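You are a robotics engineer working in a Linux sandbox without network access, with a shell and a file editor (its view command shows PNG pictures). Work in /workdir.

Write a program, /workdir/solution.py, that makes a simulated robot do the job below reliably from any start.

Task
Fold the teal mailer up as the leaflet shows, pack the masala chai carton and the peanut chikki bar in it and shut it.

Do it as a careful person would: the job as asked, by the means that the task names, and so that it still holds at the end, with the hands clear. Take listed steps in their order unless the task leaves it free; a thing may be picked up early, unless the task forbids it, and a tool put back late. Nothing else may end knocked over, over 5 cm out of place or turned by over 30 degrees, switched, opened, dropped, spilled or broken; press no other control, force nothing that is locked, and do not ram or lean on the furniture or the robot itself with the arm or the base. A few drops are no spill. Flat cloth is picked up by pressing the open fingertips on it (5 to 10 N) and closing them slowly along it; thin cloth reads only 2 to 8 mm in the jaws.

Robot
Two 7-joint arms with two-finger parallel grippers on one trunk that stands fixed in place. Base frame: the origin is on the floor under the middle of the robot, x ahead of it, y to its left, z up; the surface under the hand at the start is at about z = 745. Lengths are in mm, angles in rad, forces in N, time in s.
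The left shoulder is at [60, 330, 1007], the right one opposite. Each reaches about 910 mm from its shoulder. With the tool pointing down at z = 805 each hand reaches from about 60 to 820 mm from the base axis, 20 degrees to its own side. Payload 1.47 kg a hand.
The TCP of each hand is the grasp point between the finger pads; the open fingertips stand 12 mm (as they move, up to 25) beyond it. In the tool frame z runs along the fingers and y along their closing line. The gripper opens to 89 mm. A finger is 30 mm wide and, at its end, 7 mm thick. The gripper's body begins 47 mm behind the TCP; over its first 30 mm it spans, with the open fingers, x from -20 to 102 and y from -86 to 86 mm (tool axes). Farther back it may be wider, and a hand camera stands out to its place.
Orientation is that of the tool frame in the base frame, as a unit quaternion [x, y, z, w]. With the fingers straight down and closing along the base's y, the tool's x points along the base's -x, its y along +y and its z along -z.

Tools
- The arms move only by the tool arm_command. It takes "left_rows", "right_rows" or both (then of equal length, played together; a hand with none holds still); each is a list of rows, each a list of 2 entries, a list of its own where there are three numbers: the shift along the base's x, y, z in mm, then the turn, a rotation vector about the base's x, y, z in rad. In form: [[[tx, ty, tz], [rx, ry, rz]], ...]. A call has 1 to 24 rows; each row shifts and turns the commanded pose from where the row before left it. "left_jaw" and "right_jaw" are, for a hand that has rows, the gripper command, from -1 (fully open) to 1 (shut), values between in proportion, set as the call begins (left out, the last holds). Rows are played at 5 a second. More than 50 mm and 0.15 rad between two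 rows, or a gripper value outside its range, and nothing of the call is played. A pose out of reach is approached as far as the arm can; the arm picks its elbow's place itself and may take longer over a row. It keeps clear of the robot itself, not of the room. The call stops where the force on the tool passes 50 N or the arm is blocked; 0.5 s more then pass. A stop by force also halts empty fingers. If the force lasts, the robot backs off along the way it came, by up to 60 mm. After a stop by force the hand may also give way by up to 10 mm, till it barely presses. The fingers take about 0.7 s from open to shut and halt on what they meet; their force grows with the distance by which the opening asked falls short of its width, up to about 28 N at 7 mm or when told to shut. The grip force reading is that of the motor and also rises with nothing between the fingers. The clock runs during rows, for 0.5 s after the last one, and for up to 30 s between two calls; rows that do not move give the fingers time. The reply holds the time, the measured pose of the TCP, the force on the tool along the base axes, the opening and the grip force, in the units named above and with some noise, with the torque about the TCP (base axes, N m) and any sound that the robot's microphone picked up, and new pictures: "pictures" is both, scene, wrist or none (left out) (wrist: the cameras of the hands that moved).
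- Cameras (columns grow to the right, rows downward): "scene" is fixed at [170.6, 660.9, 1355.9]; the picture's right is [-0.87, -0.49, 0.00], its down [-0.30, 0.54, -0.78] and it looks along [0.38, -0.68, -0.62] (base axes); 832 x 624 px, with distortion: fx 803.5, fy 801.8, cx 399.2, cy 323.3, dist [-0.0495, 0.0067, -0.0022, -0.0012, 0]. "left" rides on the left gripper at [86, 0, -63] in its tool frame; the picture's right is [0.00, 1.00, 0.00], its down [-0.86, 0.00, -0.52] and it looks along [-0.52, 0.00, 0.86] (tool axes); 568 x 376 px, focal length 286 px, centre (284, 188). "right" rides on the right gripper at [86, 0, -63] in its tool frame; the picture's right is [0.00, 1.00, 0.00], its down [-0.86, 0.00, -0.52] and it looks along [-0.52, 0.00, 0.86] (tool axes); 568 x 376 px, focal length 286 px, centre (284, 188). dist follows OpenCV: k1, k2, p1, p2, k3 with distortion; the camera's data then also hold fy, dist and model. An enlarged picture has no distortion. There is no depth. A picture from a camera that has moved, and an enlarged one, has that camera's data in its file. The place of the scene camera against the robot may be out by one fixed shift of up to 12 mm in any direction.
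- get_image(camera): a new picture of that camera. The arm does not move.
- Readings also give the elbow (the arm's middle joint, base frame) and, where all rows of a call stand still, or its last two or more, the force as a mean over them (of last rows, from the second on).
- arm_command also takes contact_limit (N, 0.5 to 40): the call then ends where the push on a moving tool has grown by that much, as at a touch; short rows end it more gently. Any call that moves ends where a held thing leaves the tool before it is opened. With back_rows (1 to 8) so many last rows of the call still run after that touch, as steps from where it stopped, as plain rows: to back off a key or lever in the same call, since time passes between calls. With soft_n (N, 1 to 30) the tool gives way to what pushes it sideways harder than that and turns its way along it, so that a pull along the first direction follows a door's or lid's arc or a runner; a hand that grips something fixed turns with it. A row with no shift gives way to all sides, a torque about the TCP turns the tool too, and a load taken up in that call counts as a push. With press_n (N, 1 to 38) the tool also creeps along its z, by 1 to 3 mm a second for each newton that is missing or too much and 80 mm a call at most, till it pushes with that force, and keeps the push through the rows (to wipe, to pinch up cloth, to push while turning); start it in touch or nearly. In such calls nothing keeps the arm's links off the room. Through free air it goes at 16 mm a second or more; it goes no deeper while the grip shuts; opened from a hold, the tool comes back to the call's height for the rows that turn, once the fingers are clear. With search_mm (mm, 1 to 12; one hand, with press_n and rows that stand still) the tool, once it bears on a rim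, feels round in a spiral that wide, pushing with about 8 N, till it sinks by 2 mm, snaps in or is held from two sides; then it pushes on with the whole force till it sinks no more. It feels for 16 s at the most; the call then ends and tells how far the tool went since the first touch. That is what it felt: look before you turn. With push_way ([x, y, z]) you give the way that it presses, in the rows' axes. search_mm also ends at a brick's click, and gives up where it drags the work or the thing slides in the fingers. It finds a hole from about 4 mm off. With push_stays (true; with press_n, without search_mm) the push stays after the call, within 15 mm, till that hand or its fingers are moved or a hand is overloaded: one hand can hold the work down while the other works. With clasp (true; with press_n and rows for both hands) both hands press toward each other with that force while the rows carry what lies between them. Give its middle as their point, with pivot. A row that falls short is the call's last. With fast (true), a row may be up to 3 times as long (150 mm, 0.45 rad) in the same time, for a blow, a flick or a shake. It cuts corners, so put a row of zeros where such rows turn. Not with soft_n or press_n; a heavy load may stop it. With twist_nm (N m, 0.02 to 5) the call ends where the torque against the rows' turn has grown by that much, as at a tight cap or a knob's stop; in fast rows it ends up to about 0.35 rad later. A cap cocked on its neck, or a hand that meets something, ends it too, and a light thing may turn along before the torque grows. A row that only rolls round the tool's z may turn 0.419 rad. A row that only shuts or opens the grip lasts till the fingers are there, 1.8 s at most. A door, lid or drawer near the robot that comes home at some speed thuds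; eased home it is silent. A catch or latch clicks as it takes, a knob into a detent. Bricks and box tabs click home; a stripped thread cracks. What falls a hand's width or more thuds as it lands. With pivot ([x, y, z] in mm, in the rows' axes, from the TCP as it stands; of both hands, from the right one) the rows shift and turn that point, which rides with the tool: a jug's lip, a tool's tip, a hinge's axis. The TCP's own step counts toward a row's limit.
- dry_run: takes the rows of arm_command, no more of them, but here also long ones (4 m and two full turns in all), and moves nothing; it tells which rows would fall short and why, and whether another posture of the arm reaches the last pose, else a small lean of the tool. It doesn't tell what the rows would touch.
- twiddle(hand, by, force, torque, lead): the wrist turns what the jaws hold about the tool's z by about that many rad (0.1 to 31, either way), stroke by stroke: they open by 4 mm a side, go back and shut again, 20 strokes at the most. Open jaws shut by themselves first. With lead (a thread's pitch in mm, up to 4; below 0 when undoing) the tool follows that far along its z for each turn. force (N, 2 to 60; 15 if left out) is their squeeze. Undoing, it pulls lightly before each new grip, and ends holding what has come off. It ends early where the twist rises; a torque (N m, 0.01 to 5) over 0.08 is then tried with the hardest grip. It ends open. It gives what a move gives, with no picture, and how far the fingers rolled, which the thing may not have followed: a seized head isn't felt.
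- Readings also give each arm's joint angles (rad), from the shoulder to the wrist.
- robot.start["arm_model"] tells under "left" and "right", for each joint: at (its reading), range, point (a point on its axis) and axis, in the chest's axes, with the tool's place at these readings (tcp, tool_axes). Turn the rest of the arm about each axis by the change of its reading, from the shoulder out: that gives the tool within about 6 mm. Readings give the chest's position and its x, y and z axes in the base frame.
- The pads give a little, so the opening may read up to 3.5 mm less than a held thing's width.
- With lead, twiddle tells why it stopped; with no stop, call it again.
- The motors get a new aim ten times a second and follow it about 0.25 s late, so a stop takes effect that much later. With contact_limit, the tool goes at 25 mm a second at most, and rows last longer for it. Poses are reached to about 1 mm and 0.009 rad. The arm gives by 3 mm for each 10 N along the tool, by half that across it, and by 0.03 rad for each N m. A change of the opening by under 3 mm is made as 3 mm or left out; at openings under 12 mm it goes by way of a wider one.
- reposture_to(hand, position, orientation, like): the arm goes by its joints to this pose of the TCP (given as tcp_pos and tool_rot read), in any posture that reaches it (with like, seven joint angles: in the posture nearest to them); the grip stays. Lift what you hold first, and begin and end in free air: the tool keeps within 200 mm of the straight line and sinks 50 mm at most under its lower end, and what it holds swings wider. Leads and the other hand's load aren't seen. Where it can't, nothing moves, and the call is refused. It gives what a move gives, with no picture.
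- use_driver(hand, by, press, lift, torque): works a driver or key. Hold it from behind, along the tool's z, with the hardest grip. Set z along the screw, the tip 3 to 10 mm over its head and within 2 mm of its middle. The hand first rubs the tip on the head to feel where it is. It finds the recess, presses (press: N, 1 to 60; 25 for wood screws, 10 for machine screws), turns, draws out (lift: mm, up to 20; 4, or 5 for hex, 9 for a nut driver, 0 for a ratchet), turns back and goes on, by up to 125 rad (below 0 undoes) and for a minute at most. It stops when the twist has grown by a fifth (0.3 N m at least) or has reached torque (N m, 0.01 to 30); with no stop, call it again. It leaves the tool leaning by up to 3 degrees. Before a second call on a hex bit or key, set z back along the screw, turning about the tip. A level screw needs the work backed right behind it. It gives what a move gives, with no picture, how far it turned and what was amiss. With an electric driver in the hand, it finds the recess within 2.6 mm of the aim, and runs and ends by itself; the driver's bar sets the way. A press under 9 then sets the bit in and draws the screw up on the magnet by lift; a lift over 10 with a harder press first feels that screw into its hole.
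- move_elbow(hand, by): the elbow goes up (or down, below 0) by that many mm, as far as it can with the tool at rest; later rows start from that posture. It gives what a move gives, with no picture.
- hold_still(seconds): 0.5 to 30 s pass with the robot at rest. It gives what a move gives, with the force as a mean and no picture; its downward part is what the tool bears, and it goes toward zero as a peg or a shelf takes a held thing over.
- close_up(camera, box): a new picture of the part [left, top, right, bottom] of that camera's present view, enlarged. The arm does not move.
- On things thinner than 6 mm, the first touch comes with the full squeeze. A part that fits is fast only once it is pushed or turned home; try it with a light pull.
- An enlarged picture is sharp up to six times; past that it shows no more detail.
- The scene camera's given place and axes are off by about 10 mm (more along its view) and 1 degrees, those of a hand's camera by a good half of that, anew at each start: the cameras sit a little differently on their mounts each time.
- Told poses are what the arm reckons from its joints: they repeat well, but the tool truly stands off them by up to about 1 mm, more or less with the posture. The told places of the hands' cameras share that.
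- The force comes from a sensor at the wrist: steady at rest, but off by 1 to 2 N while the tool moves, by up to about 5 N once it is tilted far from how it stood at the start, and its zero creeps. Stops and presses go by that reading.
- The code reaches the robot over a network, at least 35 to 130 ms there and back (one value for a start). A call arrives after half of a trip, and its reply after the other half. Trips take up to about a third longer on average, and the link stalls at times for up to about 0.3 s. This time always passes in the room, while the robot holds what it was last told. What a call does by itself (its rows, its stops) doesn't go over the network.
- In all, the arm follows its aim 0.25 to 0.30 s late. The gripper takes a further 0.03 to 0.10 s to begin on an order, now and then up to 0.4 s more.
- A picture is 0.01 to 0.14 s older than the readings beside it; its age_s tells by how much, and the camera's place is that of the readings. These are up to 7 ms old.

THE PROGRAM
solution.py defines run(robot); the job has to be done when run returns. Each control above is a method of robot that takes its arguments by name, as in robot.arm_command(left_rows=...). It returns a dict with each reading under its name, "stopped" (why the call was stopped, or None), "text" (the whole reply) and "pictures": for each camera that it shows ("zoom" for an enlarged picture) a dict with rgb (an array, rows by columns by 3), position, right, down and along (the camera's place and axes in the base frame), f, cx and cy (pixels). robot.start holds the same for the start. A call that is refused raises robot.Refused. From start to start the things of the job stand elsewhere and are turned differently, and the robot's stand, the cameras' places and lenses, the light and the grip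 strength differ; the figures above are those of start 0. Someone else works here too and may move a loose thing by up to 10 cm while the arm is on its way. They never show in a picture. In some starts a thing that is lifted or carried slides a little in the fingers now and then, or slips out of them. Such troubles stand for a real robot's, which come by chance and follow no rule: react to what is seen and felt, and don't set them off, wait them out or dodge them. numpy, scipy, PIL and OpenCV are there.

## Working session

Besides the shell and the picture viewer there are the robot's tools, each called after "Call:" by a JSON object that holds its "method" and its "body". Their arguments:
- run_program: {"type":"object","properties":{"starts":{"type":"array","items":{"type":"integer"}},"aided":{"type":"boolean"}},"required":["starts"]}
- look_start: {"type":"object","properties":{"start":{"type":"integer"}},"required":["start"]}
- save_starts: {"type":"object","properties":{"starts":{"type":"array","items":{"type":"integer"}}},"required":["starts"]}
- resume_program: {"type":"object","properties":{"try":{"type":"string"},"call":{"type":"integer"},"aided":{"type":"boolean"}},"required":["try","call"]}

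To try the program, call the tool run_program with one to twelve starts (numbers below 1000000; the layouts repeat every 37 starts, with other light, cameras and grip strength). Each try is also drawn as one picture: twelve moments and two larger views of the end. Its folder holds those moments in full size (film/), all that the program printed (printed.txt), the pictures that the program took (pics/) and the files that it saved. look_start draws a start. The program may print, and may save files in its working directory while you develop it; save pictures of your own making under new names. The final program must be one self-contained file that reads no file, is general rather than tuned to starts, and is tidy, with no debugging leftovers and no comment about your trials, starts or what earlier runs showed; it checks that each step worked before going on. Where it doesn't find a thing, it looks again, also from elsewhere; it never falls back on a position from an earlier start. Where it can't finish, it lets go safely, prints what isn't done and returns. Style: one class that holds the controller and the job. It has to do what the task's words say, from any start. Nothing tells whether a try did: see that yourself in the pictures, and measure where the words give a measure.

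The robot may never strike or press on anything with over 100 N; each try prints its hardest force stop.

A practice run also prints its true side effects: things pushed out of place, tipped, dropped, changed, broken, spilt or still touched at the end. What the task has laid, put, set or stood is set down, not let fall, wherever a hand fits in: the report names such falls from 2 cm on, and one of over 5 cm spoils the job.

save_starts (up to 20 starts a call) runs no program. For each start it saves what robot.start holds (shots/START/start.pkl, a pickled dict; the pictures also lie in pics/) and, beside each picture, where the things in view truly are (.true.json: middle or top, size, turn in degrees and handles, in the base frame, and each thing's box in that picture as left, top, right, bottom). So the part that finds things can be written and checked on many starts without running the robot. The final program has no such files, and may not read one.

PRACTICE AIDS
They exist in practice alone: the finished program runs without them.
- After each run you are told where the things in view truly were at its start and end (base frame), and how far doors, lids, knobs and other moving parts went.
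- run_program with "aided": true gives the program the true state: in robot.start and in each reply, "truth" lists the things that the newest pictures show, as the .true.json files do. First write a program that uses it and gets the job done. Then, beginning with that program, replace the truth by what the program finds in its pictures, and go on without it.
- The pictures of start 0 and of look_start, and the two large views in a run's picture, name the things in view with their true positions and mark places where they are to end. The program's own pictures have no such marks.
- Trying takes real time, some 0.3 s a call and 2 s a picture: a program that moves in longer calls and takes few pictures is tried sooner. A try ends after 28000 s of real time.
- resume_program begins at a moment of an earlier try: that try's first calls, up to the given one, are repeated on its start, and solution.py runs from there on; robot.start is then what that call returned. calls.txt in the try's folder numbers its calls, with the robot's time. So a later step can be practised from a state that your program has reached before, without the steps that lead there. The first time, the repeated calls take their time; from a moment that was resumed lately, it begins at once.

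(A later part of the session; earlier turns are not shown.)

Call:
{"method": "run_program", "body": {"starts": [37,38,39,41,44,45,46,47,49,50,52,53], "aided": true}}

```text
start 37: the program ran to its end; ended at 570 s after 306 calls; force stops 0; side effects: none; picture: runs/070_start37/film.png
truly, at the start (base frame, mm): teal mailer middle [467.0, 63.0, 746.0], turned -104.0 degrees; masala chai carton middle [522.0, 356.0, 755.0], turned -132.0 degrees; teal mailer inside top [471.0, 62.0, 748.0], turned -104.0 degrees; peanut chikki bar middle [558.0, -213.0, 753.0], turned -103.0 degrees; teal mailer right wall top middle [427.0, -92.0, 746.0], turned to 0.0 degrees (shut 90.0, open 0.0); teal mailer right inner wall middle [418.0, -125.0, 746.0], turned to 0.0 degrees (shut 90.0, open 0.0); teal mailer right outer wall middle [436.0, -58.0, 746.0], turned to -0.0 degrees (shut 90.0, open 0.0); teal mailer right back ear middle [522.0, -70.0, 746.0], turned to 0.0 degrees (shut 90.0, open 0.0); teal mailer left inner wall middle [515.0, 251.0, 746.0], turned to 0.0 degrees (shut 90.0, open 0.0); teal mailer left wall top middle [507.0, 218.0, 746.0], turned to 0.0 degrees (shut 90.0, open 0.0); teal mailer left front ear middle [412.0, 196.0, 746.0], turned to -0.0 degrees (shut 90.0, open 0.0); teal mailer right front ear middle [354.0, -26.0, 746.0], turned to -0.0 degrees (shut 90.0, open 0.0); teal mailer left outer wall middle [498.0, 184.0, 746.0], turned to -0.0 degrees (shut 90.0, open 0.0); teal mailer right lid wing middle [610.0, -82.0, 746.0], turned to 0.0 degrees (shut 90.0, open 0.0); teal mailer back wall middle [552.0, 41.0, 746.0], turned to -0.0 degrees (shut 90.0, open 0.0); teal mailer left back ear middle [579.0, 153.0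, 746.0], turned to 0.0 degrees (shut 90.0, open 0.0)
truly, at the end (base frame, mm): teal mailer middle [436.0, 0.0, 746.0], turned -96.0 degrees; masala chai carton middle [436.0, 27.0, 758.0], turned 84.0 degrees; teal mailer inside top [440.0, 0.0, 748.0], turned -96.0 degrees; peanut chikki bar middle [433.0, -36.0, 756.0], turned 85.0 degrees; teal mailer left wall top middle [445.0, 90.0, 810.0], turned to 84.8 degrees (shut 90.0, open 0.0); teal mailer left lid wing middle [445.0, 78.0, 784.0], turned to 97.5 degrees (shut 90.0, open 0.0); teal mailer left outer wall middle [445.0, 93.0, 778.0], turned to 89.6 degrees (shut 90.0, open 0.0); teal mailer left inner wall middle [444.0, 86.0, 779.0], turned to 94.5 degrees (shut 90.0, open 0.0); teal mailer lid middle [436.0, 0.0, 807.0], turned to 91.5 degrees (shut 90.0, open 0.0); teal mailer front wall middle [379.0, 6.0, 778.0], turned to 89.5 degrees (shut 90.0, open 0.0); teal mailer tuck flap middle [382.0, 5.0, 777.0], turned to 88.1 degrees (shut 90.0, open 0.0); teal mailer back wall middle [491.0, -6.0, 778.0], turned to 90.9 degrees (shut 90.0, open 0.0); teal mailer right wall top middle [427.0, -90.0, 810.0], turned to 84.4 degrees (shut 90.0, open 0.0); teal mailer right lid wing middle [429.0, -80.0, 784.0], turned to 93.4 degrees (shut 90.0, open 0.0); teal mailer right inner wall middle [427.0, -86.0, 779.0], turned to 95.0 degrees (shut 90.0, open 0.0); teal mailer right front ear middle [395.0, -87.0, 777.0], turned to 89.5 degrees (shut 90.0, open 0.0)
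truly, parts that move: teal mailer right wall top turns from 90 (shut) to 0 (open) degrees: 0 at the start, 0 to 99.1 on the way, 84.4 at the end; teal mailer right inner wall turns from 90 (shut) to 0 (open) degrees: 0 at the start, 0 to 108.9 on the way, 95 at the end; teal mailer right outer wall turns from 90 (shut) to 0 (open) degrees: -0 at the start, -0 to 90.4 on the way, 89.6 at the end; teal mailer right back ear turns from 90 (shut) to 0 (open) degrees: 0 at the start, -52.4 to 166.8 on the way, 89.5 at the end; teal mailer left inner wall turns from 90 (shut) to 0 (open) degrees: 0 at the start, 0 to 108.9 on the way, 94.5 at the end; teal mailer left wall top turns from 90 (shut) to 0 (open) degrees: 0 at the start, -0.3 to 99.4 on the way, 84.8 at the end; teal mailer left front ear turns from 90 (shut) to 0 (open) degrees: -0 at the start, -27.9 to 160.5 on the way, 89.5 at the end; teal mailer right front ear turns from 90 (shut) to 0 (open) degrees: -0 at the start, -27.9 to 162.3 on the way, 89.5 at the end
The mailer is folded, packed and shut.

start 38: the program ran to its end; ended at 604 s after 302 calls; force stops 0; side effects: none; picture: runs/070_start38/film.png
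truly, at the start (base frame, mm): teal mailer middle [499.0, 17.0, 746.0], turned -91.0 degrees; masala chai carton middle [552.0, 314.0, 755.0], turned 96.0 degrees; teal mailer inside top [503.0, 17.0, 748.0], turned -91.0 degrees; teal mailer right inner wall middle [496.0, -177.0, 746.0], turned to 0.0 degrees (shut 90.0, open 0.0); teal mailer right wall top middle [497.0, -142.0, 746.0], turned to 0.0 degrees (shut 90.0, open 0.0); teal mailer right back ear middle [584.0, -99.0, 746.0], turned to 0.0 degrees (shut 90.0, open 0.0); teal mailer right outer wall middle [497.0, -108.0, 746.0], turned to -0.0 degrees (shut 90.0, open 0.0); teal mailer right lid wing middle [672.0, -90.0, 746.0], turned to 0.0 degrees (shut 90.0, open 0.0); teal mailer left front ear middle [414.0, 134.0, 746.0], turned to -0.0 degrees (shut 90.0, open 0.0); teal mailer left wall top middle [501.0, 177.0, 746.0], turned to 0.0 degrees (shut 90.0, open 0.0); teal mailer left inner wall middle [502.0, 212.0, 746.0], turned to 0.0 degrees (shut 90.0, open 0.0); teal mailer left outer wall middle [501.0, 142.0, 746.0], turned to -0.0 degrees (shut 90.0, open 0.0); brass sev die middle [586.0, -475.0, 767.0], turned -5.0 degrees; teal mailer right front ear middle [411.0, -96.0, 746.0], turned to -0.0 degrees (shut 90.0, open 0.0); steel gathiya die middle [494.0, -468.0, 767.0], turned -5.0 degrees; teal mailer front wall middle [411.0, 19.0, 746.0], turned to 0.0 degrees (shut 90.0, open 0.0)
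truly, at the end (base frame, mm): teal mailer middle [483.0, 1.0, 746.0], turned -95.0 degrees; masala chai carton middle [484.0, 35.0, 758.0], turned -95.0 degrees; teal mailer inside top [487.0, 1.0, 748.0], turned -95.0 degrees; peanut chikki bar middle [481.0, -32.0, 756.0], turned 85.0 degrees; teal mailer left wall top middle [491.0, 91.0, 810.0], turned to 86.1 degrees (shut 90.0, open 0.0); teal mailer left lid wing middle [491.0, 80.0, 784.0], turned to 96.6 degrees (shut 90.0, open 0.0); teal mailer left outer wall middle [491.0, 94.0, 778.0], turned to 89.6 degrees (shut 90.0, open 0.0); teal mailer left inner wall middle [491.0, 87.0, 779.0], turned to 93.2 degrees (shut 90.0, open 0.0); teal mailer lid middle [484.0, 1.0, 807.0], turned to 91.4 degrees (shut 90.0, open 0.0); teal mailer front wall middle [427.0, 6.0, 778.0], turned to 89.4 degrees (shut 90.0, open 0.0); teal mailer tuck flap middle [430.0, 5.0, 777.0], turned to 88.1 degrees (shut 90.0, open 0.0); teal mailer back wall middle [539.0, -4.0, 778.0], turned to 90.9 degrees (shut 90.0, open 0.0); teal mailer right wall top middle [476.0, -89.0, 810.0], turned to 85.0 degrees (shut 90.0, open 0.0); teal mailer right lid wing middle [478.0, -80.0, 784.0], turned to 92.7 degrees (shut 90.0, open 0.0); teal mailer right inner wall middle [476.0, -85.0, 779.0], turned to 94.3 degrees (shut 90.0, open 0.0); teal mailer right front ear middle [444.0, -86.0, 777.0], turned to 89.5 degrees (shut 90.0, open 0.0)
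truly, parts that move: teal mailer right inner wall turns from 90 (shut) to 0 (open) degrees: 0 at the start, 0 to 108.8 on the way, 94.3 at the end; teal mailer right wall top turns from 90 (shut) to 0 (open) degrees: 0 at the start, 0 to 99 on the way, 85 at the end; teal mailer right back ear turns from 90 (shut) to 0 (open) degrees: 0 at the start, -34.7 to 166.3 on the way, 89.5 at the end; teal mailer right outer wall turns from 90 (shut) to 0 (open) degrees: -0 at the start, -0 to 90.4 on the way, 89.6 at the end; teal mailer right lid wing turns from 90 (shut) to 0 (open) degrees: 0 at the start, -0.2 to 160.6 on the way, 92.7 at the end; teal mailer left front ear turns from 90 (shut) to 0 (open) degrees: -0 at the start, -26.3 to 162 on the way, 89.5 at the end; teal mailer left wall top turns from 90 (shut) to 0 (open) degrees: 0 at the start, -0.3 to 98.7 on the way, 86.1 at the end; teal mailer left inner wall turns from 90 (shut) to 0 (open) degrees: 0 at the start, 0 to 108.8 on the way, 93.2 at the end
The mailer is folded, packed and shut.

start 39: the program ran to its end; ended at 652 s after 359 calls; force stops 0; side effects: none; picture: runs/070_start39/film.png
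truly, at the start (base frame, mm): teal mailer middle [551.0, 100.0, 746.0], turned -101.0 degrees; masala chai carton middle [453.0, 362.0, 755.0], turned -7.0 degrees; teal mailer inside top [555.0, 99.0, 748.0], turned -101.0 degrees; peanut chikki bar middle [613.0, -182.0, 753.0], turned 176.0 degrees; teal mailer right front ear middle [445.0, 3.0, 746.0], turned to -0.0 degrees (shut 90.0, open 0.0); teal mailer left front ear middle [487.0, 229.0, 746.0], turned to -0.0 degrees (shut 90.0, open 0.0); teal mailer right inner wall middle [516.0, -91.0, 746.0], turned to 0.0 degrees (shut 90.0, open 0.0); teal mailer right wall top middle [522.0, -58.0, 746.0], turned to 0.0 degrees (shut 90.0, open 0.0); teal mailer left inner wall middle [587.0, 290.0, 746.0], turned to 0.0 degrees (shut 90.0, open 0.0); teal mailer left wall top middle [581.0, 257.0, 746.0], turned to 0.0 degrees (shut 90.0, open 0.0); teal mailer right outer wall middle [529.0, -23.0, 746.0], turned to -0.0 degrees (shut 90.0, open 0.0); teal mailer left outer wall middle [574.0, 222.0, 746.0], turned to -0.0 degrees (shut 90.0, open 0.0); teal mailer front wall middle [465.0, 116.0, 746.0], turned to 0.0 degrees (shut 90.0, open 0.0); teal mailer left back ear middle [658.0, 197.0, 746.0], turned to 0.0 degrees (shut 90.0, open 0.0); teal mailer right back ear middle [616.0, -29.0, 746.0], turned to 0.0 degrees (shut 90.0, open 0.0); teal mailer back wall middle [638.0, 83.0, 746.0], turned to -0.0 degrees (shut 90.0, open 0.0)
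truly, at the end (base frame, mm): teal mailer right wall top middle [520.0, -29.0, 810.0], turned to 83.4 degrees (shut 90.0, open 0.0); teal mailer right lid wing middle [519.0, -20.0, 784.0], turned to 92.9 degrees (shut 90.0, open 0.0); teal mailer right outer wall middle [521.0, -32.0, 778.0], turned to 89.6 degrees (shut 90.0, open 0.0); teal mailer right inner wall middle [519.0, -25.0, 779.0], turned to 95.9 degrees (shut 90.0, open 0.0); teal mailer lid middle [502.0, 59.0, 807.0], turned to 91.5 degrees (shut 90.0, open 0.0); teal mailer front wall middle [446.0, 47.0, 778.0], turned to 89.5 degrees (shut 90.0, open 0.0); teal mailer tuck flap middle [449.0, 48.0, 777.0], turned to 88.1 degrees (shut 90.0, open 0.0); teal mailer back wall middle [556.0, 71.0, 778.0], turned to 90.9 degrees (shut 90.0, open 0.0); teal mailer left wall top middle [483.0, 147.0, 810.0], turned to 84.2 degrees (shut 90.0, open 0.0); teal mailer left lid wing middle [486.0, 138.0, 784.0], turned to 93.1 degrees (shut 90.0, open 0.0); teal mailer left inner wall middle [484.0, 144.0, 779.0], turned to 95.2 degrees (shut 90.0, open 0.0); teal mailer left outer wall middle [482.0, 151.0, 778.0], turned to 89.6 degrees (shut 90.0, open 0.0); steel gathiya die middle [636.0, -323.0, 767.0], turned 12.0 degrees; die rest middle [681.0, -313.0, 755.0], turned -78.0 degrees; brass sev die middle [726.0, -303.0, 767.0], turned 12.0 degrees; press cap middle [586.0, -421.0, 793.0], turned 12.0 degrees
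truly, parts that move: teal mailer right front ear turns from 90 (shut) to 0 (open) degrees: -0 at the start, -26.2 to 160.4 on the way, 89.5 at the end; teal mailer left front ear turns from 90 (shut) to 0 (open) degrees: -0 at the start, -26.2 to 161.7 on the way, 89.5 at the end; teal mailer right inner wall turns from 90 (shut) to 0 (open) degrees: 0 at the start, 0 to 107.9 on the way, 95.9 at the end; teal mailer right wall top turns from 90 (shut) to 0 (open) degrees: 0 at the start, -0.2 to 99.4 on the way, 83.4 at the end; teal mailer left inner wall turns from 90 (shut) to 0 (open) degrees: 0 at the start, 0 to 108.6 on the way, 95.2 at the end; teal mailer left wall top turns from 90 (shut) to 0 (open) degrees: 0 at the start, 0 to 99.1 on the way, 84.2 at the end; teal mailer right outer wall turns from 90 (shut) to 0 (open) degrees: -0 at the start, -0.5 to 90.4 on the way, 89.6 at the end; teal mailer left outer wall turns from 90 (shut) to 0 (open) degrees: -0 at the start, -0 to 90.4 on the way, 89.6 at the end
Trouble in folding the tuck flap: the mailer does not stay under the holding finger.
Trouble in folding the tuck flap: the mailer does not stay under the holding finger.
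The mailer is folded, packed and shut.

start 41: the program ran to its end; ended at 628 s after 326 calls; force stops 1, the hardest at 50 N; side effects: none; picture: runs/070_start41/film.png
truly, at the start (base frame, mm): teal mailer middle [551.0, -55.0, 746.0], turned -68.0 degrees; masala chai carton middle [615.0, 310.0, 755.0], turned 63.0 degrees; teal mailer inside top [554.0, -54.0, 748.0], turned -68.0 degrees; peanut chikki bar middle [641.0, -349.0, 753.0], turned -93.0 degrees; teal mailer left inner wall middle [477.0, 124.0, 746.0], turned to 0.0 degrees (shut 90.0, open 0.0); teal mailer left wall top middle [490.0, 92.0, 746.0], turned to 0.0 degrees (shut 90.0, open 0.0); teal mailer left outer wall middle [503.0, 60.0, 746.0], turned to -0.0 degrees (shut 90.0, open 0.0); teal mailer left front ear middle [427.0, 18.0, 746.0], turned to -0.0 degrees (shut 90.0, open 0.0); teal mailer left back ear middle [587.0, 84.0, 746.0], turned to 0.0 degrees (shut 90.0, open 0.0); teal mailer right front ear middle [514.0, -195.0, 746.0], turned to -0.0 degrees (shut 90.0, open 0.0); teal mailer front wall middle [470.0, -89.0, 746.0], turned to 0.0 degrees (shut 90.0, open 0.0); teal mailer left lid wing middle [673.0, 108.0, 746.0], turned to 0.0 degrees (shut 90.0, open 0.0); teal mailer back wall middle [632.0, -22.0, 746.0], turned to -0.0 degrees (shut 90.0, open 0.0); teal mailer right outer wall middle [598.0, -171.0, 746.0], turned to -0.0 degrees (shut 90.0, open 0.0); teal mailer right wall top middle [611.0, -203.0, 746.0], turned to 0.0 degrees (shut 90.0, open 0.0); teal mailer right inner wall middle [624.0, -235.0, 746.0], turned to 0.0 degrees (shut 90.0, open 0.0)
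truly, at the end (base frame, mm): teal mailer middle [490.0, -3.0, 746.0], turned -87.0 degrees; teal mailer right wall top middle [494.0, -93.0, 810.0], turned to 86.3 degrees (shut 90.0, open 0.0); teal mailer right lid wing middle [495.0, -81.0, 784.0], turned to 98.1 degrees (shut 90.0, open 0.0); teal mailer right outer wall middle [494.0, -96.0, 778.0], turned to 89.6 degrees (shut 90.0, open 0.0); teal mailer right inner wall middle [494.0, -89.0, 779.0], turned to 93.1 degrees (shut 90.0, open 0.0); teal mailer lid middle [490.0, -3.0, 807.0], turned to 91.5 degrees (shut 90.0, open 0.0); teal mailer front wall middle [433.0, -6.0, 778.0], turned to 89.5 degrees (shut 90.0, open 0.0); teal mailer tuck flap middle [436.0, -5.0, 777.0], turned to 88.1 degrees (shut 90.0, open 0.0); teal mailer back wall middle [546.0, 0.0, 778.0], turned to 90.9 degrees (shut 90.0, open 0.0); teal mailer left wall top middle [485.0, 87.0, 810.0], turned to 83.7 degrees (shut 90.0, open 0.0); teal mailer left lid wing middle [487.0, 78.0, 784.0], turned to 94.1 degrees (shut 90.0, open 0.0); teal mailer left inner wall middle [485.0, 84.0, 779.0], turned to 95.6 degrees (shut 90.0, open 0.0); teal mailer left outer wall middle [485.0, 91.0, 778.0], turned to 89.6 degrees (shut 90.0, open 0.0); steel gathiya die middle [547.0, -480.0, 767.0], turned 2.0 degrees; die rest middle [593.0, -478.0, 755.0], turned -88.0 degrees; brass sev die middle [639.0, -476.0, 767.0], turned 2.0 degrees
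truly, parts that move: teal mailer left inner wall turns from 90 (shut) to 0 (open) degrees: 0 at the start, 0 to 108.5 on the way, 95.6 at the end; teal mailer left wall top turns from 90 (shut) to 0 (open) degrees: 0 at the start, 0 to 99 on the way, 83.7 at the end; teal mailer left outer wall turns from 90 (shut) to 0 (open) degrees: -0 at the start, -0 to 90.5 on the way, 89.6 at the end; teal mailer left front ear turns from 90 (shut) to 0 (open) degrees: -0 at the start, -27.9 to 162.3 on the way, 89.5 at the end; teal mailer left back ear turns from 90 (shut) to 0 (open) degrees: 0 at the start, -42.6 to 169.2 on the way, 89.5 at the end; teal mailer right front ear turns from 90 (shut) to 0 (open) degrees: -0 at the start, -27.9 to 162 on the way, 89.5 at the end; teal mailer front wall turns from 90 (shut) to 0 (open) degrees: 0 at the start, 0 to 146.8 on the way, 89.5 at the end; teal mailer left lid wing turns from 90 (shut) to 0 (open) degrees: 0 at the start, -0.7 to 161.1 on the way, 94.1 at the end
Trouble in folding up the front wall: the arm was stopped (stopped in row 12 (right hand): the force on the tool passed its limit at 50 N (the readings are from after the stop); the commanded pose is now the measured one).
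The mailer is folded, packed and shut.

start 44: the program ran to its end; ended at 650 s after 345 calls; force stops 0; side effects: none; picture: runs/070_start44/film.png
truly, at the start (base frame, mm): teal mailer middle [573.0, 71.0, 746.0], turned -86.0 degrees; masala chai carton middle [653.0, 342.0, 755.0], turned 38.0 degrees; teal mailer inside top [577.0, 72.0, 748.0], turned -86.0 degrees; peanut chikki bar middle [643.0, -303.0, 753.0], turned 165.0 degrees; teal mailer right front ear middle [494.0, -49.0, 746.0], turned to -0.0 degrees (shut 90.0, open 0.0); teal mailer left front ear middle [479.0, 180.0, 746.0], turned to -0.0 degrees (shut 90.0, open 0.0); teal mailer left outer wall middle [565.0, 196.0, 746.0], turned to -0.0 degrees (shut 90.0, open 0.0); teal mailer left wall top middle [562.0, 231.0, 746.0], turned to 0.0 degrees (shut 90.0, open 0.0); teal mailer front wall middle [485.0, 66.0, 746.0], turned to 0.0 degrees (shut 90.0, open 0.0); teal mailer left inner wall middle [560.0, 265.0, 746.0], turned to 0.0 degrees (shut 90.0, open 0.0); teal mailer right wall top middle [583.0, -88.0, 746.0], turned to 0.0 degrees (shut 90.0, open 0.0); teal mailer right outer wall middle [581.0, -53.0, 746.0], turned to -0.0 degrees (shut 90.0, open 0.0); teal mailer right inner wall middle [585.0, -122.0, 746.0], turned to 0.0 degrees (shut 90.0, open 0.0); teal mailer left back ear middle [652.0, 192.0, 746.0], turned to 0.0 degrees (shut 90.0, open 0.0); teal mailer right back ear middle [667.0, -38.0, 746.0], turned to 0.0 degrees (shut 90.0, open 0.0); teal mailer back wall middle [661.0, 77.0, 746.0], turned to -0.0 degrees (shut 90.0, open 0.0)
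truly, at the end (base frame, mm): teal mailer right wall top middle [529.0, -111.0, 810.0], turned to 86.2 degrees (shut 90.0, open 0.0); teal mailer right lid wing middle [530.0, -100.0, 784.0], turned to 97.7 degrees (shut 90.0, open 0.0); teal mailer right outer wall middle [529.0, -115.0, 778.0], turned to 89.6 degrees (shut 90.0, open 0.0); teal mailer right inner wall middle [529.0, -107.0, 779.0], turned to 93.1 degrees (shut 90.0, open 0.0); teal mailer lid middle [526.0, -21.0, 807.0], turned to 91.5 degrees (shut 90.0, open 0.0); teal mailer front wall middle [468.0, -24.0, 778.0], turned to 89.5 degrees (shut 90.0, open 0.0); teal mailer tuck flap middle [471.0, -24.0, 777.0], turned to 88.1 degrees (shut 90.0, open 0.0); teal mailer back wall middle [581.0, -19.0, 778.0], turned to 90.9 degrees (shut 90.0, open 0.0); teal mailer left wall top middle [521.0, 69.0, 810.0], turned to 86.0 degrees (shut 90.0, open 0.0); teal mailer left lid wing middle [523.0, 59.0, 784.0], turned to 94.2 degrees (shut 90.0, open 0.0); teal mailer left inner wall middle [521.0, 65.0, 779.0], turned to 93.4 degrees (shut 90.0, open 0.0); teal mailer left outer wall middle [521.0, 72.0, 778.0], turned to 89.6 degrees (shut 90.0, open 0.0); steel gathiya die middle [636.0, -444.0, 767.0], turned 6.0 degrees; die rest middle [682.0, -438.0, 755.0], turned -84.0 degrees; brass sev die middle [727.0, -433.0, 767.0], turned 6.0 degrees; press cap middle [577.0, -536.0, 793.0], turned 6.0 degrees
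truly, parts that move: teal mailer right front ear turns from 90 (shut) to 0 (open) degrees: -0 at the start, -23.4 to 164.8 on the way, 89.6 at the end; teal mailer left front ear turns from 90 (shut) to 0 (open) degrees: -0 at the start, -23.4 to 163.2 on the way, 89.5 at the end; teal mailer left outer wall turns from 90 (shut) to 0 (open) degrees: -0 at the start, -0 to 90.5 on the way, 89.6 at the end; teal mailer left wall top turns from 90 (shut) to 0 (open) degrees: 0 at the start, 0 to 99.1 on the way, 86 at the end; teal mailer front wall turns from 90 (shut) to 0 (open) degrees: 0 at the start, 0 to 144.9 on the way, 89.5 at the end; teal mailer left inner wall turns from 90 (shut) to 0 (open) degrees: 0 at the start, -0.1 to 108.9 on the way, 93.4 at the end; teal mailer right wall top turns from 90 (shut) to 0 (open) degrees: 0 at the start, -0.1 to 99.1 on the way, 86.2 at the end; teal mailer right outer wall turns from 90 (shut) to 0 (open) degrees: -0 at the start, -0.3 to 90.4 on the way, 89.6 at the end
Trouble in packing the masala chai carton: the masala chai carton is not in the fingers.
The mailer is folded, packed and shut.

start 45: the program ran to its end; ended at 668 s after 350 calls; force stops 0; side effects: gift box left roll is still touched; picture: runs/070_start45/film.png
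truly, at the start (base frame, mm): teal mailer middle [525.0, -143.0, 746.0], turned -81.0 degrees; masala chai carton middle [672.0, 97.0, 755.0], turned 68.0 degrees; teal mailer inside top [529.0, -143.0, 748.0], turned -81.0 degrees; peanut chikki bar middle [392.0, -536.0, 753.0], turned 92.0 degrees; teal mailer right front ear middle [458.0, -270.0, 746.0], turned to -0.0 degrees (shut 90.0, open 0.0); teal mailer front wall middle [439.0, -157.0, 746.0], turned to 0.0 degrees (shut 90.0, open 0.0); teal mailer right outer wall middle [545.0, -267.0, 746.0], turned to -0.0 degrees (shut 90.0, open 0.0); teal mailer right wall top middle [550.0, -301.0, 746.0], turned to 0.0 degrees (shut 90.0, open 0.0); teal mailer right inner wall middle [556.0, -335.0, 746.0], turned to 0.0 degrees (shut 90.0, open 0.0); teal mailer left front ear middle [422.0, -43.0, 746.0], turned to -0.0 degrees (shut 90.0, open 0.0); teal mailer right back ear middle [629.0, -243.0, 746.0], turned to 0.0 degrees (shut 90.0, open 0.0); teal mailer back wall middle [613.0, -129.0, 746.0], turned to -0.0 degrees (shut 90.0, open 0.0); teal mailer left outer wall middle [506.0, -20.0, 746.0], turned to -0.0 degrees (shut 90.0, open 0.0)
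truly, at the end (base frame, mm): teal mailer middle [508.0, -90.0, 746.0], turned -100.0 degrees; masala chai carton middle [511.0, -66.0, 758.0], turned -101.0 degrees; peanut chikki bar middle [496.0, -122.0, 756.0], turned 79.0 degrees; teal mailer left wall top middle [524.0, -2.0, 810.0], turned to 87.2 degrees (shut 90.0, open 0.0); teal mailer left lid wing middle [528.0, -11.0, 841.0], turned to 93.6 degrees (shut 90.0, open 0.0); teal mailer left outer wall middle [525.0, 2.0, 778.0], turned to 90.4 degrees (shut 90.0, open 0.0); teal mailer left front ear middle [494.0, 4.0, 776.0], turned to 90.0 degrees (shut 90.0, open 0.0); teal mailer left inner wall middle [524.0, -5.0, 779.0], turned to 92.1 degrees (shut 90.0, open 0.0); teal mailer lid middle [532.0, -94.0, 854.0], turned to 35.9 degrees (shut 90.0, open 0.0); teal mailer tuck flap middle [474.0, -83.0, 892.0], turned to 66.7 degrees (shut 90.0, open 0.0); teal mailer front wall middle [453.0, -80.0, 778.0], turned to 90.6 degrees (shut 90.0, open 0.0); teal mailer back wall middle [564.0, -100.0, 778.0], turned to 89.9 degrees (shut 90.0, open 0.0); teal mailer right lid wing middle [499.0, -170.0, 841.0], turned to 93.4 degrees (shut 90.0, open 0.0); teal mailer right wall top middle [492.0, -178.0, 810.0], turned to 83.4 degrees (shut 90.0, open 0.0); teal mailer right inner wall middle [493.0, -175.0, 779.0], turned to 95.9 degrees (shut 90.0, open 0.0); teal mailer right front ear middle [462.0, -173.0, 776.0], turned to 89.5 degrees (shut 90.0, open 0.0)
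truly, parts that move: teal mailer right front ear turns from 90 (shut) to 0 (open) degrees: -0 at the start, -25.3 to 162.3 on the way, 89.5 at the end; teal mailer front wall turns from 90 (shut) to 0 (open) degrees: 0 at the start, 0 to 145.6 on the way, 90.6 at the end; teal mailer right outer wall turns from 90 (shut) to 0 (open) degrees: -0 at the start, -0 to 90.4 on the way, 89.6 at the end; teal mailer right wall top turns from 90 (shut) to 0 (open) degrees: 0 at the start, 0 to 99.3 on the way, 83.4 at the end; teal mailer right inner wall turns from 90 (shut) to 0 (open) degrees: 0 at the start, 0 to 109 on the way, 95.9 at the end; teal mailer left front ear turns from 90 (shut) to 0 (open) degrees: -0 at the start, -25.3 to 160.4 on the way, 90 at the end; teal mailer right back ear turns from 90 (shut) to 0 (open) degrees: 0 at the start, -49.9 to 162.6 on the way, 89.5 at the end; teal mailer back wall turns from 90 (shut) to 0 (open) degrees: -0 at the start, -0 to 153.9 on the way, 89.9 at the end
Trouble in tucking the lid in: the tuck flap is not in the box.
Trouble in tucking the lid in: the tuck flap is not in the box.
Trouble in tucking the lid in: the tuck flap is not in the box.
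Trouble in tucking the lid in: the tuck flap is not in the box.
stopped at step 18

start 46: the program ran to its end; ended at 621 s after 328 calls; force stops 0; side effects: none; picture: runs/070_start46/film.png
truly, at the start (base frame, mm): teal mailer middle [630.0, 253.0, 746.0], turned 129.0 degrees; masala chai carton middle [363.0, 408.0, 755.0], turned -151.0 degrees; teal mailer inside top [627.0, 251.0, 748.0], turned 129.0 degrees; peanut chikki bar middle [594.0, -69.0, 753.0], turned -72.0 degrees; teal mailer tuck flap middle [430.0, 92.0, 746.0], turned to -0.0 degrees (shut 90.0, open 0.0); teal mailer left lid wing middle [560.0, 62.0, 746.0], turned to 0.0 degrees (shut 90.0, open 0.0); teal mailer lid middle [494.0, 144.0, 746.0], turned to -0.0 degrees (shut 90.0, open 0.0); teal mailer right inner wall middle [509.0, 404.0, 746.0], turned to 0.0 degrees (shut 90.0, open 0.0); teal mailer left back ear middle [635.0, 109.0, 746.0], turned to 0.0 degrees (shut 90.0, open 0.0); teal mailer right wall top middle [530.0, 378.0, 746.0], turned to 0.0 degrees (shut 90.0, open 0.0); teal mailer back wall middle [561.0, 198.0, 746.0], turned to -0.0 degrees (shut 90.0, open 0.0); teal mailer right lid wing middle [428.0, 226.0, 746.0], turned to 0.0 degrees (shut 90.0, open 0.0); teal mailer right back ear middle [491.0, 289.0, 746.0], turned to 0.0 degrees (shut 90.0, open 0.0); teal mailer right outer wall middle [552.0, 351.0, 746.0], turned to -0.0 degrees (shut 90.0, open 0.0); teal mailer right front ear middle [626.0, 397.0, 746.0], turned to -0.0 degrees (shut 90.0, open 0.0); teal mailer left outer wall middle [708.0, 156.0, 746.0], turned to -0.0 degrees (shut 90.0, open 0.0)
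truly, at the end (base frame, mm): teal mailer middle [438.0, 101.0, 746.0], turned -75.0 degrees; teal mailer right wall top middle [462.0, 14.0, 810.0], turned to 84.8 degrees (shut 90.0, open 0.0); teal mailer right lid wing middle [460.0, 25.0, 784.0], turned to 97.6 degrees (shut 90.0, open 0.0); teal mailer right outer wall middle [463.0, 11.0, 778.0], turned to 89.6 degrees (shut 90.0, open 0.0); teal mailer right inner wall middle [461.0, 18.0, 779.0], turned to 94.5 degrees (shut 90.0, open 0.0); teal mailer lid middle [439.0, 101.0, 807.0], turned to 91.5 degrees (shut 90.0, open 0.0); teal mailer front wall middle [383.0, 86.0, 778.0], turned to 89.5 degrees (shut 90.0, open 0.0); teal mailer tuck flap middle [386.0, 87.0, 777.0], turned to 88.1 degrees (shut 90.0, open 0.0); teal mailer back wall middle [492.0, 116.0, 778.0], turned to 90.9 degrees (shut 90.0, open 0.0); teal mailer left wall top middle [414.0, 188.0, 810.0], turned to 86.3 degrees (shut 90.0, open 0.0); teal mailer left lid wing middle [418.0, 179.0, 784.0], turned to 92.9 degrees (shut 90.0, open 0.0); teal mailer left inner wall middle [415.0, 184.0, 779.0], turned to 93.0 degrees (shut 90.0, open 0.0); teal mailer left outer wall middle [413.0, 191.0, 778.0], turned to 89.6 degrees (shut 90.0, open 0.0); steel gathiya die middle [610.0, -340.0, 767.0], turned 14.0 degrees; die rest middle [655.0, -329.0, 755.0], turned -76.0 degrees; brass sev die middle [700.0, -318.0, 767.0], turned 14.0 degrees
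truly, parts that move: teal mailer tuck flap turns from 90 (shut) to 0 (open) degrees: -0 at the start, -0.2 to 117 on the way, 88.1 at the end; teal mailer left lid wing turns from 90 (shut) to 0 (open) degrees: 0 at the start, 0 to 160.3 on the way, 92.9 at the end; teal mailer lid turns from 90 (shut) to 0 (open) degrees: -0 at the start, -6.4 to 91.5 on the way, 91.5 at the end; teal mailer right inner wall turns from 90 (shut) to 0 (open) degrees: 0 at the start, -0.1 to 108.9 on the way, 94.5 at the end; teal mailer left back ear turns from 90 (shut) to 0 (open) degrees: 0 at the start, -49 to 162.6 on the way, 89.5 at the end; teal mailer right wall top turns from 90 (shut) to 0 (open) degrees: 0 at the start, 0 to 99.4 on the way, 84.8 at the end; teal mailer back wall turns from 90 (shut) to 0 (open) degrees: -0 at the start, -0 to 153.6 on the way, 90.9 at the end; teal mailer right lid wing turns from 90 (shut) to 0 (open) degrees: 0 at the start, 0 to 168.6 on the way, 97.6 at the end
The mailer is folded, packed and shut.

start 47: the program ran to its end; ended at 660 s after 340 calls; force stops 0; side effects: none; picture: runs/070_start47/film.png
truly, at the start (base frame, mm): teal mailer middle [490.0, -145.0, 746.0], turned 23.0 degrees; masala chai carton middle [648.0, 185.0, 755.0], turned -177.0 degrees; teal mailer inside top [488.0, -141.0, 748.0], turned 23.0 degrees; peanut chikki bar middle [654.0, -408.0, 753.0], turned 127.0 degrees; teal mailer left front ear middle [417.0, -269.0, 746.0], turned to -0.0 degrees (shut 90.0, open 0.0); teal mailer front wall middle [524.0, -226.0, 746.0], turned to 0.0 degrees (shut 90.0, open 0.0); steel gathiya die middle [433.0, -598.0, 767.0], turned -7.0 degrees; teal mailer lid middle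 [423.0, 17.0, 746.0], turned to -0.0 degrees (shut 90.0, open 0.0); teal mailer tuck flap middle [391.0, 93.0, 746.0], turned to -0.0 degrees (shut 90.0, open 0.0); brass sev die middle [525.0, -610.0, 767.0], turned -7.0 degrees; teal mailer left lid wing middle [326.0, -24.0, 746.0], turned to 0.0 degrees (shut 90.0, open 0.0); die rest middle [479.0, -604.0, 755.0], turned -97.0 degrees; teal mailer back wall middle [456.0, -63.0, 746.0], turned to -0.0 degrees (shut 90.0, open 0.0); teal mailer right lid wing middle [520.0, 57.0, 746.0], turned to 0.0 degrees (shut 90.0, open 0.0); teal mailer left outer wall middle [375.0, -193.0, 746.0], turned to -0.0 degrees (shut 90.0, open 0.0); teal mailer left wall top middle [342.0, -206.0, 746.0], turned to -0.0 degrees (shut 90.0, open 0.0)
truly, at the end (base frame, mm): teal mailer middle [489.0, -15.0, 746.0], turned -100.0 degrees; masala chai carton middle [494.0, 18.0, 758.0], turned 81.0 degrees; teal mailer inside top [493.0, -15.0, 748.0], turned -100.0 degrees; peanut chikki bar middle [485.0, -48.0, 756.0], turned 80.0 degrees; teal mailer left wall top middle [504.0, 74.0, 810.0], turned to 84.8 degrees (shut 90.0, open 0.0); teal mailer left lid wing middle [504.0, 63.0, 784.0], turned to 97.4 degrees (shut 90.0, open 0.0); teal mailer left outer wall middle [505.0, 77.0, 778.0], turned to 89.6 degrees (shut 90.0, open 0.0); teal mailer left inner wall middle [504.0, 70.0, 779.0], turned to 94.5 degrees (shut 90.0, open 0.0); teal mailer lid middle [490.0, -15.0, 807.0], turned to 91.5 degrees (shut 90.0, open 0.0); teal mailer front wall middle [433.0, -5.0, 778.0], turned to 89.5 degrees (shut 90.0, open 0.0); teal mailer tuck flap middle [436.0, -6.0, 777.0], turned to 88.1 degrees (shut 90.0, open 0.0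); teal mailer back wall middle [544.0, -24.0, 778.0], turned to 90.9 degrees (shut 90.0, open 0.0); teal mailer right wall top middle [474.0, -104.0, 810.0], turned to 84.8 degrees (shut 90.0, open 0.0); teal mailer right lid wing middle [477.0, -95.0, 784.0], turned to 92.8 degrees (shut 90.0, open 0.0); teal mailer right inner wall middle [475.0, -100.0, 779.0], turned to 94.5 degrees (shut 90.0, open 0.0); teal mailer right front ear middle [443.0, -98.0, 777.0], turned to 89.5 degrees (shut 90.0, open 0.0)
truly, parts that move: teal mailer left front ear turns from 90 (shut) to 0 (open) degrees: -0 at the start, -25 to 162 on the way, 89.7 at the end; teal mailer front wall turns from 90 (shut) to 0 (open) degrees: 0 at the start, 0 to 145.5 on the way, 89.5 at the end; teal mailer lid turns from 90 (shut) to 0 (open) degrees: -0 at the start, -7 to 91.5 on the way, 91.5 at the end; teal mailer tuck flap turns from 90 (shut) to 0 (open) degrees: -0 at the start, -0.4 to 117.1 on the way, 88.1 at the end; teal mailer left lid wing turns from 90 (shut) to 0 (open) degrees: 0 at the start, 0 to 168.4 on the way, 97.4 at the end; teal mailer back wall turns from 90 (shut) to 0 (open) degrees: -0 at the start, -0 to 152.2 on the way, 90.9 at the end; teal mailer right lid wing turns from 90 (shut) to 0 (open) degrees: 0 at the start, -0.4 to 160 on the way, 92.8 at the end; teal mailer left outer wall turns from 90 (shut) to 0 (open) degrees: -0 at the start, -0.5 to 90.4 on the way, 89.6 at the end
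Trouble in packing the peanut chikki bar: the peanut chikki bar slipped out of the fingers.
The mailer is folded, packed and shut.

start 49: the program ran to its end; ended at 616 s after 316 calls; force stops 0; side effects: none; picture: runs/070_start49/film.png
truly, at the start (base frame, mm): teal mailer middle [501.0, -71.0, 746.0], turned -88.0 degrees; masala chai carton middle [713.0, 207.0, 755.0], turned -19.0 degrees; teal mailer inside top [505.0, -70.0, 748.0], turned -88.0 degrees; peanut chikki bar middle [578.0, -376.0, 753.0], turned 127.0 degrees; teal mailer right front ear middle [419.0, -189.0, 746.0], turned to -0.0 degrees (shut 90.0, open 0.0); teal mailer right outer wall middle [506.0, -196.0, 746.0], turned to -0.0 degrees (shut 90.0, open 0.0); teal mailer right wall top middle [507.0, -230.0, 746.0], turned to 0.0 degrees (shut 90.0, open 0.0); teal mailer right inner wall middle [508.0, -265.0, 746.0], turned to 0.0 degrees (shut 90.0, open 0.0); teal mailer front wall middle [413.0, -74.0, 746.0], turned to 0.0 degrees (shut 90.0, open 0.0); teal mailer right back ear middle [592.0, -182.0, 746.0], turned to 0.0 degrees (shut 90.0, open 0.0); teal mailer back wall middle [589.0, -67.0, 746.0], turned to -0.0 degrees (shut 90.0, open 0.0); teal mailer left front ear middle [410.0, 41.0, 746.0], turned to -0.0 degrees (shut 90.0, open 0.0); teal mailer left outer wall middle [496.0, 54.0, 746.0], turned to -0.0 degrees (shut 90.0, open 0.0); teal mailer right lid wing middle [680.0, -169.0, 747.0], turned to 0.0 degrees (shut 90.0, open 0.0); teal mailer lid middle [675.0, -64.0, 747.0], turned to 0.0 degrees (shut 90.0, open 0.0); teal mailer left back ear middle [583.0, 48.0, 747.0], turned to 0.0 degrees (shut 90.0, open 0.0)
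truly, at the end (base frame, mm): teal mailer middle [490.0, -7.0, 746.0], turned -93.0 degrees; masala chai carton middle [490.0, 17.0, 758.0], turned -93.0 degrees; teal mailer inside top [494.0, -7.0, 748.0], turned -93.0 degrees; peanut chikki bar middle [486.0, -41.0, 756.0], turned 87.0 degrees; teal mailer left wall top middle [495.0, 83.0, 810.0], turned to 85.9 degrees (shut 90.0, open 0.0); teal mailer left lid wing middle [496.0, 72.0, 784.0], turned to 97.4 degrees (shut 90.0, open 0.0); teal mailer left outer wall middle [495.0, 87.0, 778.0], turned to 89.6 degrees (shut 90.0, open 0.0); teal mailer left inner wall middle [495.0, 80.0, 779.0], turned to 93.4 degrees (shut 90.0, open 0.0); teal mailer lid middle [490.0, -7.0, 807.0], turned to 91.5 degrees (shut 90.0, open 0.0); teal mailer front wall middle [433.0, -3.0, 778.0], turned to 89.5 degrees (shut 90.0, open 0.0); teal mailer tuck flap middle [436.0, -4.0, 777.0], turned to 88.1 degrees (shut 90.0, open 0.0); teal mailer back wall middle [546.0, -10.0, 778.0], turned to 90.9 degrees (shut 90.0, open 0.0); teal mailer right wall top middle [485.0, -97.0, 810.0], turned to 85.3 degrees (shut 90.0, open 0.0); teal mailer right lid wing middle [486.0, -87.0, 784.0], turned to 92.9 degrees (shut 90.0, open 0.0); teal mailer right inner wall middle [485.0, -93.0, 779.0], turned to 94.1 degrees (shut 90.0, open 0.0); teal mailer right front ear middle [453.0, -95.0, 777.0], turned to 89.5 degrees (shut 90.0, open 0.0)
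truly, parts that move: teal mailer right front ear turns from 90 (shut) to 0 (open) degrees: -0 at the start, -27.4 to 163.3 on the way, 89.5 at the end; teal mailer right outer wall turns from 90 (shut) to 0 (open) degrees: -0 at the start, -0.9 to 90.5 on the way, 89.6 at the end; teal mailer right wall top turns from 90 (shut) to 0 (open) degrees: 0 at the start, 0 to 99.1 on the way, 85.3 at the end; teal mailer right inner wall turns from 90 (shut) to 0 (open) degrees: 0 at the start, 0 to 108.2 on the way, 94.1 at the end; teal mailer front wall turns from 90 (shut) to 0 (open) degrees: 0 at the start, 0 to 146.3 on the way, 89.5 at the end; teal mailer right back ear turns from 90 (shut) to 0 (open) degrees: 0 at the start, -39.2 to 165.4 on the way, 89.5 at the end; teal mailer back wall turns from 90 (shut) to 0 (open) degrees: -0 at the start, -0 to 151.1 on the way, 90.9 at the end; teal mailer left front ear turns from 90 (shut) to 0 (open) degrees: -0 at the start, -27.4 to 162.1 on the way, 89.5 at the end
The mailer is folded, packed and shut.

start 50: the program ran to its end; ended at 660 s after 352 calls; force stops 0; side effects: gift box right roll is still touched; picture: runs/070_start50/film.png
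truly, at the start (base frame, mm): teal mailer middle [475.0, 133.0, 746.0], turned -93.0 degrees; masala chai carton middle [646.0, 397.0, 755.0], turned -128.0 degrees; teal mailer inside top [479.0, 133.0, 748.0], turned -93.0 degrees; peanut chikki bar middle [660.0, -248.0, 753.0], turned -52.0 degrees; teal mailer right inner wall middle [464.0, -61.0, 746.0], turned to 0.0 degrees (shut 90.0, open 0.0); teal mailer right wall top middle [466.0, -27.0, 746.0], turned to 0.0 degrees (shut 90.0, open 0.0); teal mailer right outer wall middle [468.0, 8.0, 746.0], turned to -0.0 degrees (shut 90.0, open 0.0); teal mailer right front ear middle [382.0, 23.0, 746.0], turned to -0.0 degrees (shut 90.0, open 0.0); teal mailer right back ear middle [555.0, 13.0, 746.0], turned to 0.0 degrees (shut 90.0, open 0.0); teal mailer right lid wing middle [644.0, 18.0, 746.0], turned to 0.0 degrees (shut 90.0, open 0.0); teal mailer front wall middle [387.0, 138.0, 746.0], turned to 0.0 degrees (shut 90.0, open 0.0); teal mailer back wall middle [563.0, 128.0, 746.0], turned to -0.0 degrees (shut 90.0, open 0.0); steel gathiya die middle [614.0, -347.0, 767.0], turned 12.0 degrees; teal mailer lid middle [649.0, 123.0, 746.0], turned to -0.0 degrees (shut 90.0, open 0.0); die rest middle [659.0, -337.0, 755.0], turned -78.0 degrees; brass sev die middle [704.0, -327.0, 767.0], turned 12.0 degrees
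truly, at the end (base frame, mm): teal mailer middle [508.0, 1.0, 746.0], turned -80.0 degrees; masala chai carton middle [501.0, 24.0, 758.0], turned -80.0 degrees; peanut chikki bar middle [513.0, -32.0, 756.0], turned 100.0 degrees; teal mailer right wall top middle [524.0, -88.0, 810.0], turned to 84.6 degrees (shut 90.0, open 0.0); teal mailer right lid wing middle [527.0, -78.0, 840.0], turned to 93.2 degrees (shut 90.0, open 0.0); teal mailer right outer wall middle [525.0, -91.0, 778.0], turned to 89.6 degrees (shut 90.0, open 0.0); teal mailer right inner wall middle [524.0, -84.0, 779.0], turned to 94.7 degrees (shut 90.0, open 0.0); teal mailer right front ear middle [494.0, -93.0, 777.0], turned to 89.5 degrees (shut 90.0, open 0.0); teal mailer lid middle [531.0, 5.0, 853.0], turned to 36.8 degrees (shut 90.0, open 0.0); teal mailer tuck flap middle [472.0, -6.0, 891.0], turned to 66.7 degrees (shut 90.0, open 0.0); teal mailer front wall middle [453.0, -9.0, 778.0], turned to 90.2 degrees (shut 90.0, open 0.0); teal mailer back wall middle [564.0, 11.0, 778.0], turned to 90.1 degrees (shut 90.0, open 0.0); teal mailer left lid wing middle [499.0, 81.0, 840.0], turned to 93.3 degrees (shut 90.0, open 0.0); teal mailer left wall top middle [492.0, 90.0, 810.0], turned to 85.1 degrees (shut 90.0, open 0.0); teal mailer left inner wall middle [493.0, 86.0, 779.0], turned to 94.3 degrees (shut 90.0, open 0.0); teal mailer left outer wall middle [492.0, 93.0, 778.0], turned to 89.6 degrees (shut 90.0, open 0.0)
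truly, parts that move: teal mailer right inner wall turns from 90 (shut) to 0 (open) degrees: 0 at the start, 0 to 109 on the way, 94.7 at the end; teal mailer right wall top turns from 90 (shut) to 0 (open) degrees: 0 at the start, 0 to 99.3 on the way, 84.6 at the end; teal mailer right outer wall turns from 90 (shut) to 0 (open) degrees: -0 at the start, -0.9 to 90.4 on the way, 89.6 at the end; teal mailer right front ear turns from 90 (shut) to 0 (open) degrees: -0 at the start, -24 to 162.7 on the way, 89.5 at the end; teal mailer right back ear turns from 90 (shut) to 0 (open) degrees: 0 at the start, -44.5 to 157.9 on the way, 89.5 at the end; teal mailer right lid wing turns from 90 (shut) to 0 (open) degrees: 0 at the start, 0 to 161.1 on the way, 93.2 at the end; teal mailer front wall turns from 90 (shut) to 0 (open) degrees: 0 at the start, 0 to 145.2 on the way, 90.2 at the end; teal mailer back wall turns from 90 (shut) to 0 (open) degrees: -0 at the start, -0 to 152.5 on the way, 90.1 at the end
Trouble in packing the masala chai carton: the masala chai carton slipped out of the fingers.
Trouble in tucking the lid in: the tuck flap is not in the box.
Trouble in tucking the lid in: the tuck flap is not in the box.
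Trouble in tucking the lid in: the tuck flap is not in the box.
stopped at step 18

start 52: the program ran to its end; ended at 586 s after 305 calls; force stops 0; side effects: none; picture: runs/070_start52/film.png
truly, at the start (base frame, mm): teal mailer middle [468.0, -189.0, 746.0], turned -115.0 degrees; masala chai carton middle [602.0, 97.0, 755.0], turned -87.0 degrees; teal mailer inside top [471.0, -191.0, 748.0], turned -115.0 degrees; peanut chikki bar middle [510.0, -519.0, 753.0], turned -110.0 degrees; teal mailer right inner wall middle [384.0, -365.0, 746.0], turned to 0.0 degrees (shut 90.0, open 0.0); teal mailer right wall top middle [399.0, -334.0, 746.0], turned to 0.0 degrees (shut 90.0, open 0.0); brass sev die middle [403.0, -661.0, 767.0], turned -15.0 degrees; teal mailer right back ear middle [496.0, -330.0, 746.0], turned to 0.0 degrees (shut 90.0, open 0.0); steel gathiya die middle [314.0, -638.0, 767.0], turned -15.0 degrees; die rest middle [358.0, -649.0, 755.0], turned -105.0 degrees; teal mailer right outer wall middle [414.0, -302.0, 746.0], turned to -0.0 degrees (shut 90.0, open 0.0); teal mailer right lid wing middle [580.0, -360.0, 746.0], turned to 0.0 degrees (shut 90.0, open 0.0); teal mailer left front ear middle [439.0, -48.0, 746.0], turned to -0.0 degrees (shut 90.0, open 0.0); teal mailer left wall top middle [536.0, -45.0, 746.0], turned to 0.0 degrees (shut 90.0, open 0.0); teal mailer left outer wall middle [521.0, -77.0, 746.0], turned to -0.0 degrees (shut 90.0, open 0.0); teal mailer left inner wall middle [551.0, -14.0, 746.0], turned to 0.0 degrees (shut 90.0, open 0.0)
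truly, at the end (base frame, mm): teal mailer middle [417.0, -74.0, 746.0], turned -106.0 degrees; masala chai carton middle [421.0, -49.0, 758.0], turned 74.0 degrees; teal mailer inside top [420.0, -75.0, 748.0], turned -106.0 degrees; peanut chikki bar middle [406.0, -105.0, 756.0], turned 74.0 degrees; teal mailer left wall top middle [442.0, 13.0, 810.0], turned to 86.2 degrees (shut 90.0, open 0.0); teal mailer left lid wing middle [440.0, 2.0, 784.0], turned to 97.6 degrees (shut 90.0, open 0.0); teal mailer left outer wall middle [442.0, 16.0, 778.0], turned to 89.6 degrees (shut 90.0, open 0.0); teal mailer left inner wall middle [440.0, 9.0, 779.0], turned to 93.1 degrees (shut 90.0, open 0.0); teal mailer lid middle [417.0, -74.0, 807.0], turned to 91.5 degrees (shut 90.0, open 0.0); teal mailer front wall middle [362.0, -58.0, 778.0], turned to 89.5 degrees (shut 90.0, open 0.0); teal mailer tuck flap middle [365.0, -59.0, 777.0], turned to 88.1 degrees (shut 90.0, open 0.0); teal mailer back wall middle [470.0, -89.0, 778.0], turned to 90.9 degrees (shut 90.0, open 0.0); teal mailer right wall top middle [392.0, -160.0, 810.0], turned to 85.4 degrees (shut 90.0, open 0.0); teal mailer right lid wing middle [396.0, -150.0, 784.0], turned to 95.9 degrees (shut 90.0, open 0.0); teal mailer right inner wall middle [393.0, -157.0, 779.0], turned to 94.0 degrees (shut 90.0, open 0.0); teal mailer right front ear middle [361.0, -151.0, 777.0], turned to 89.5 degrees (shut 90.0, open 0.0)
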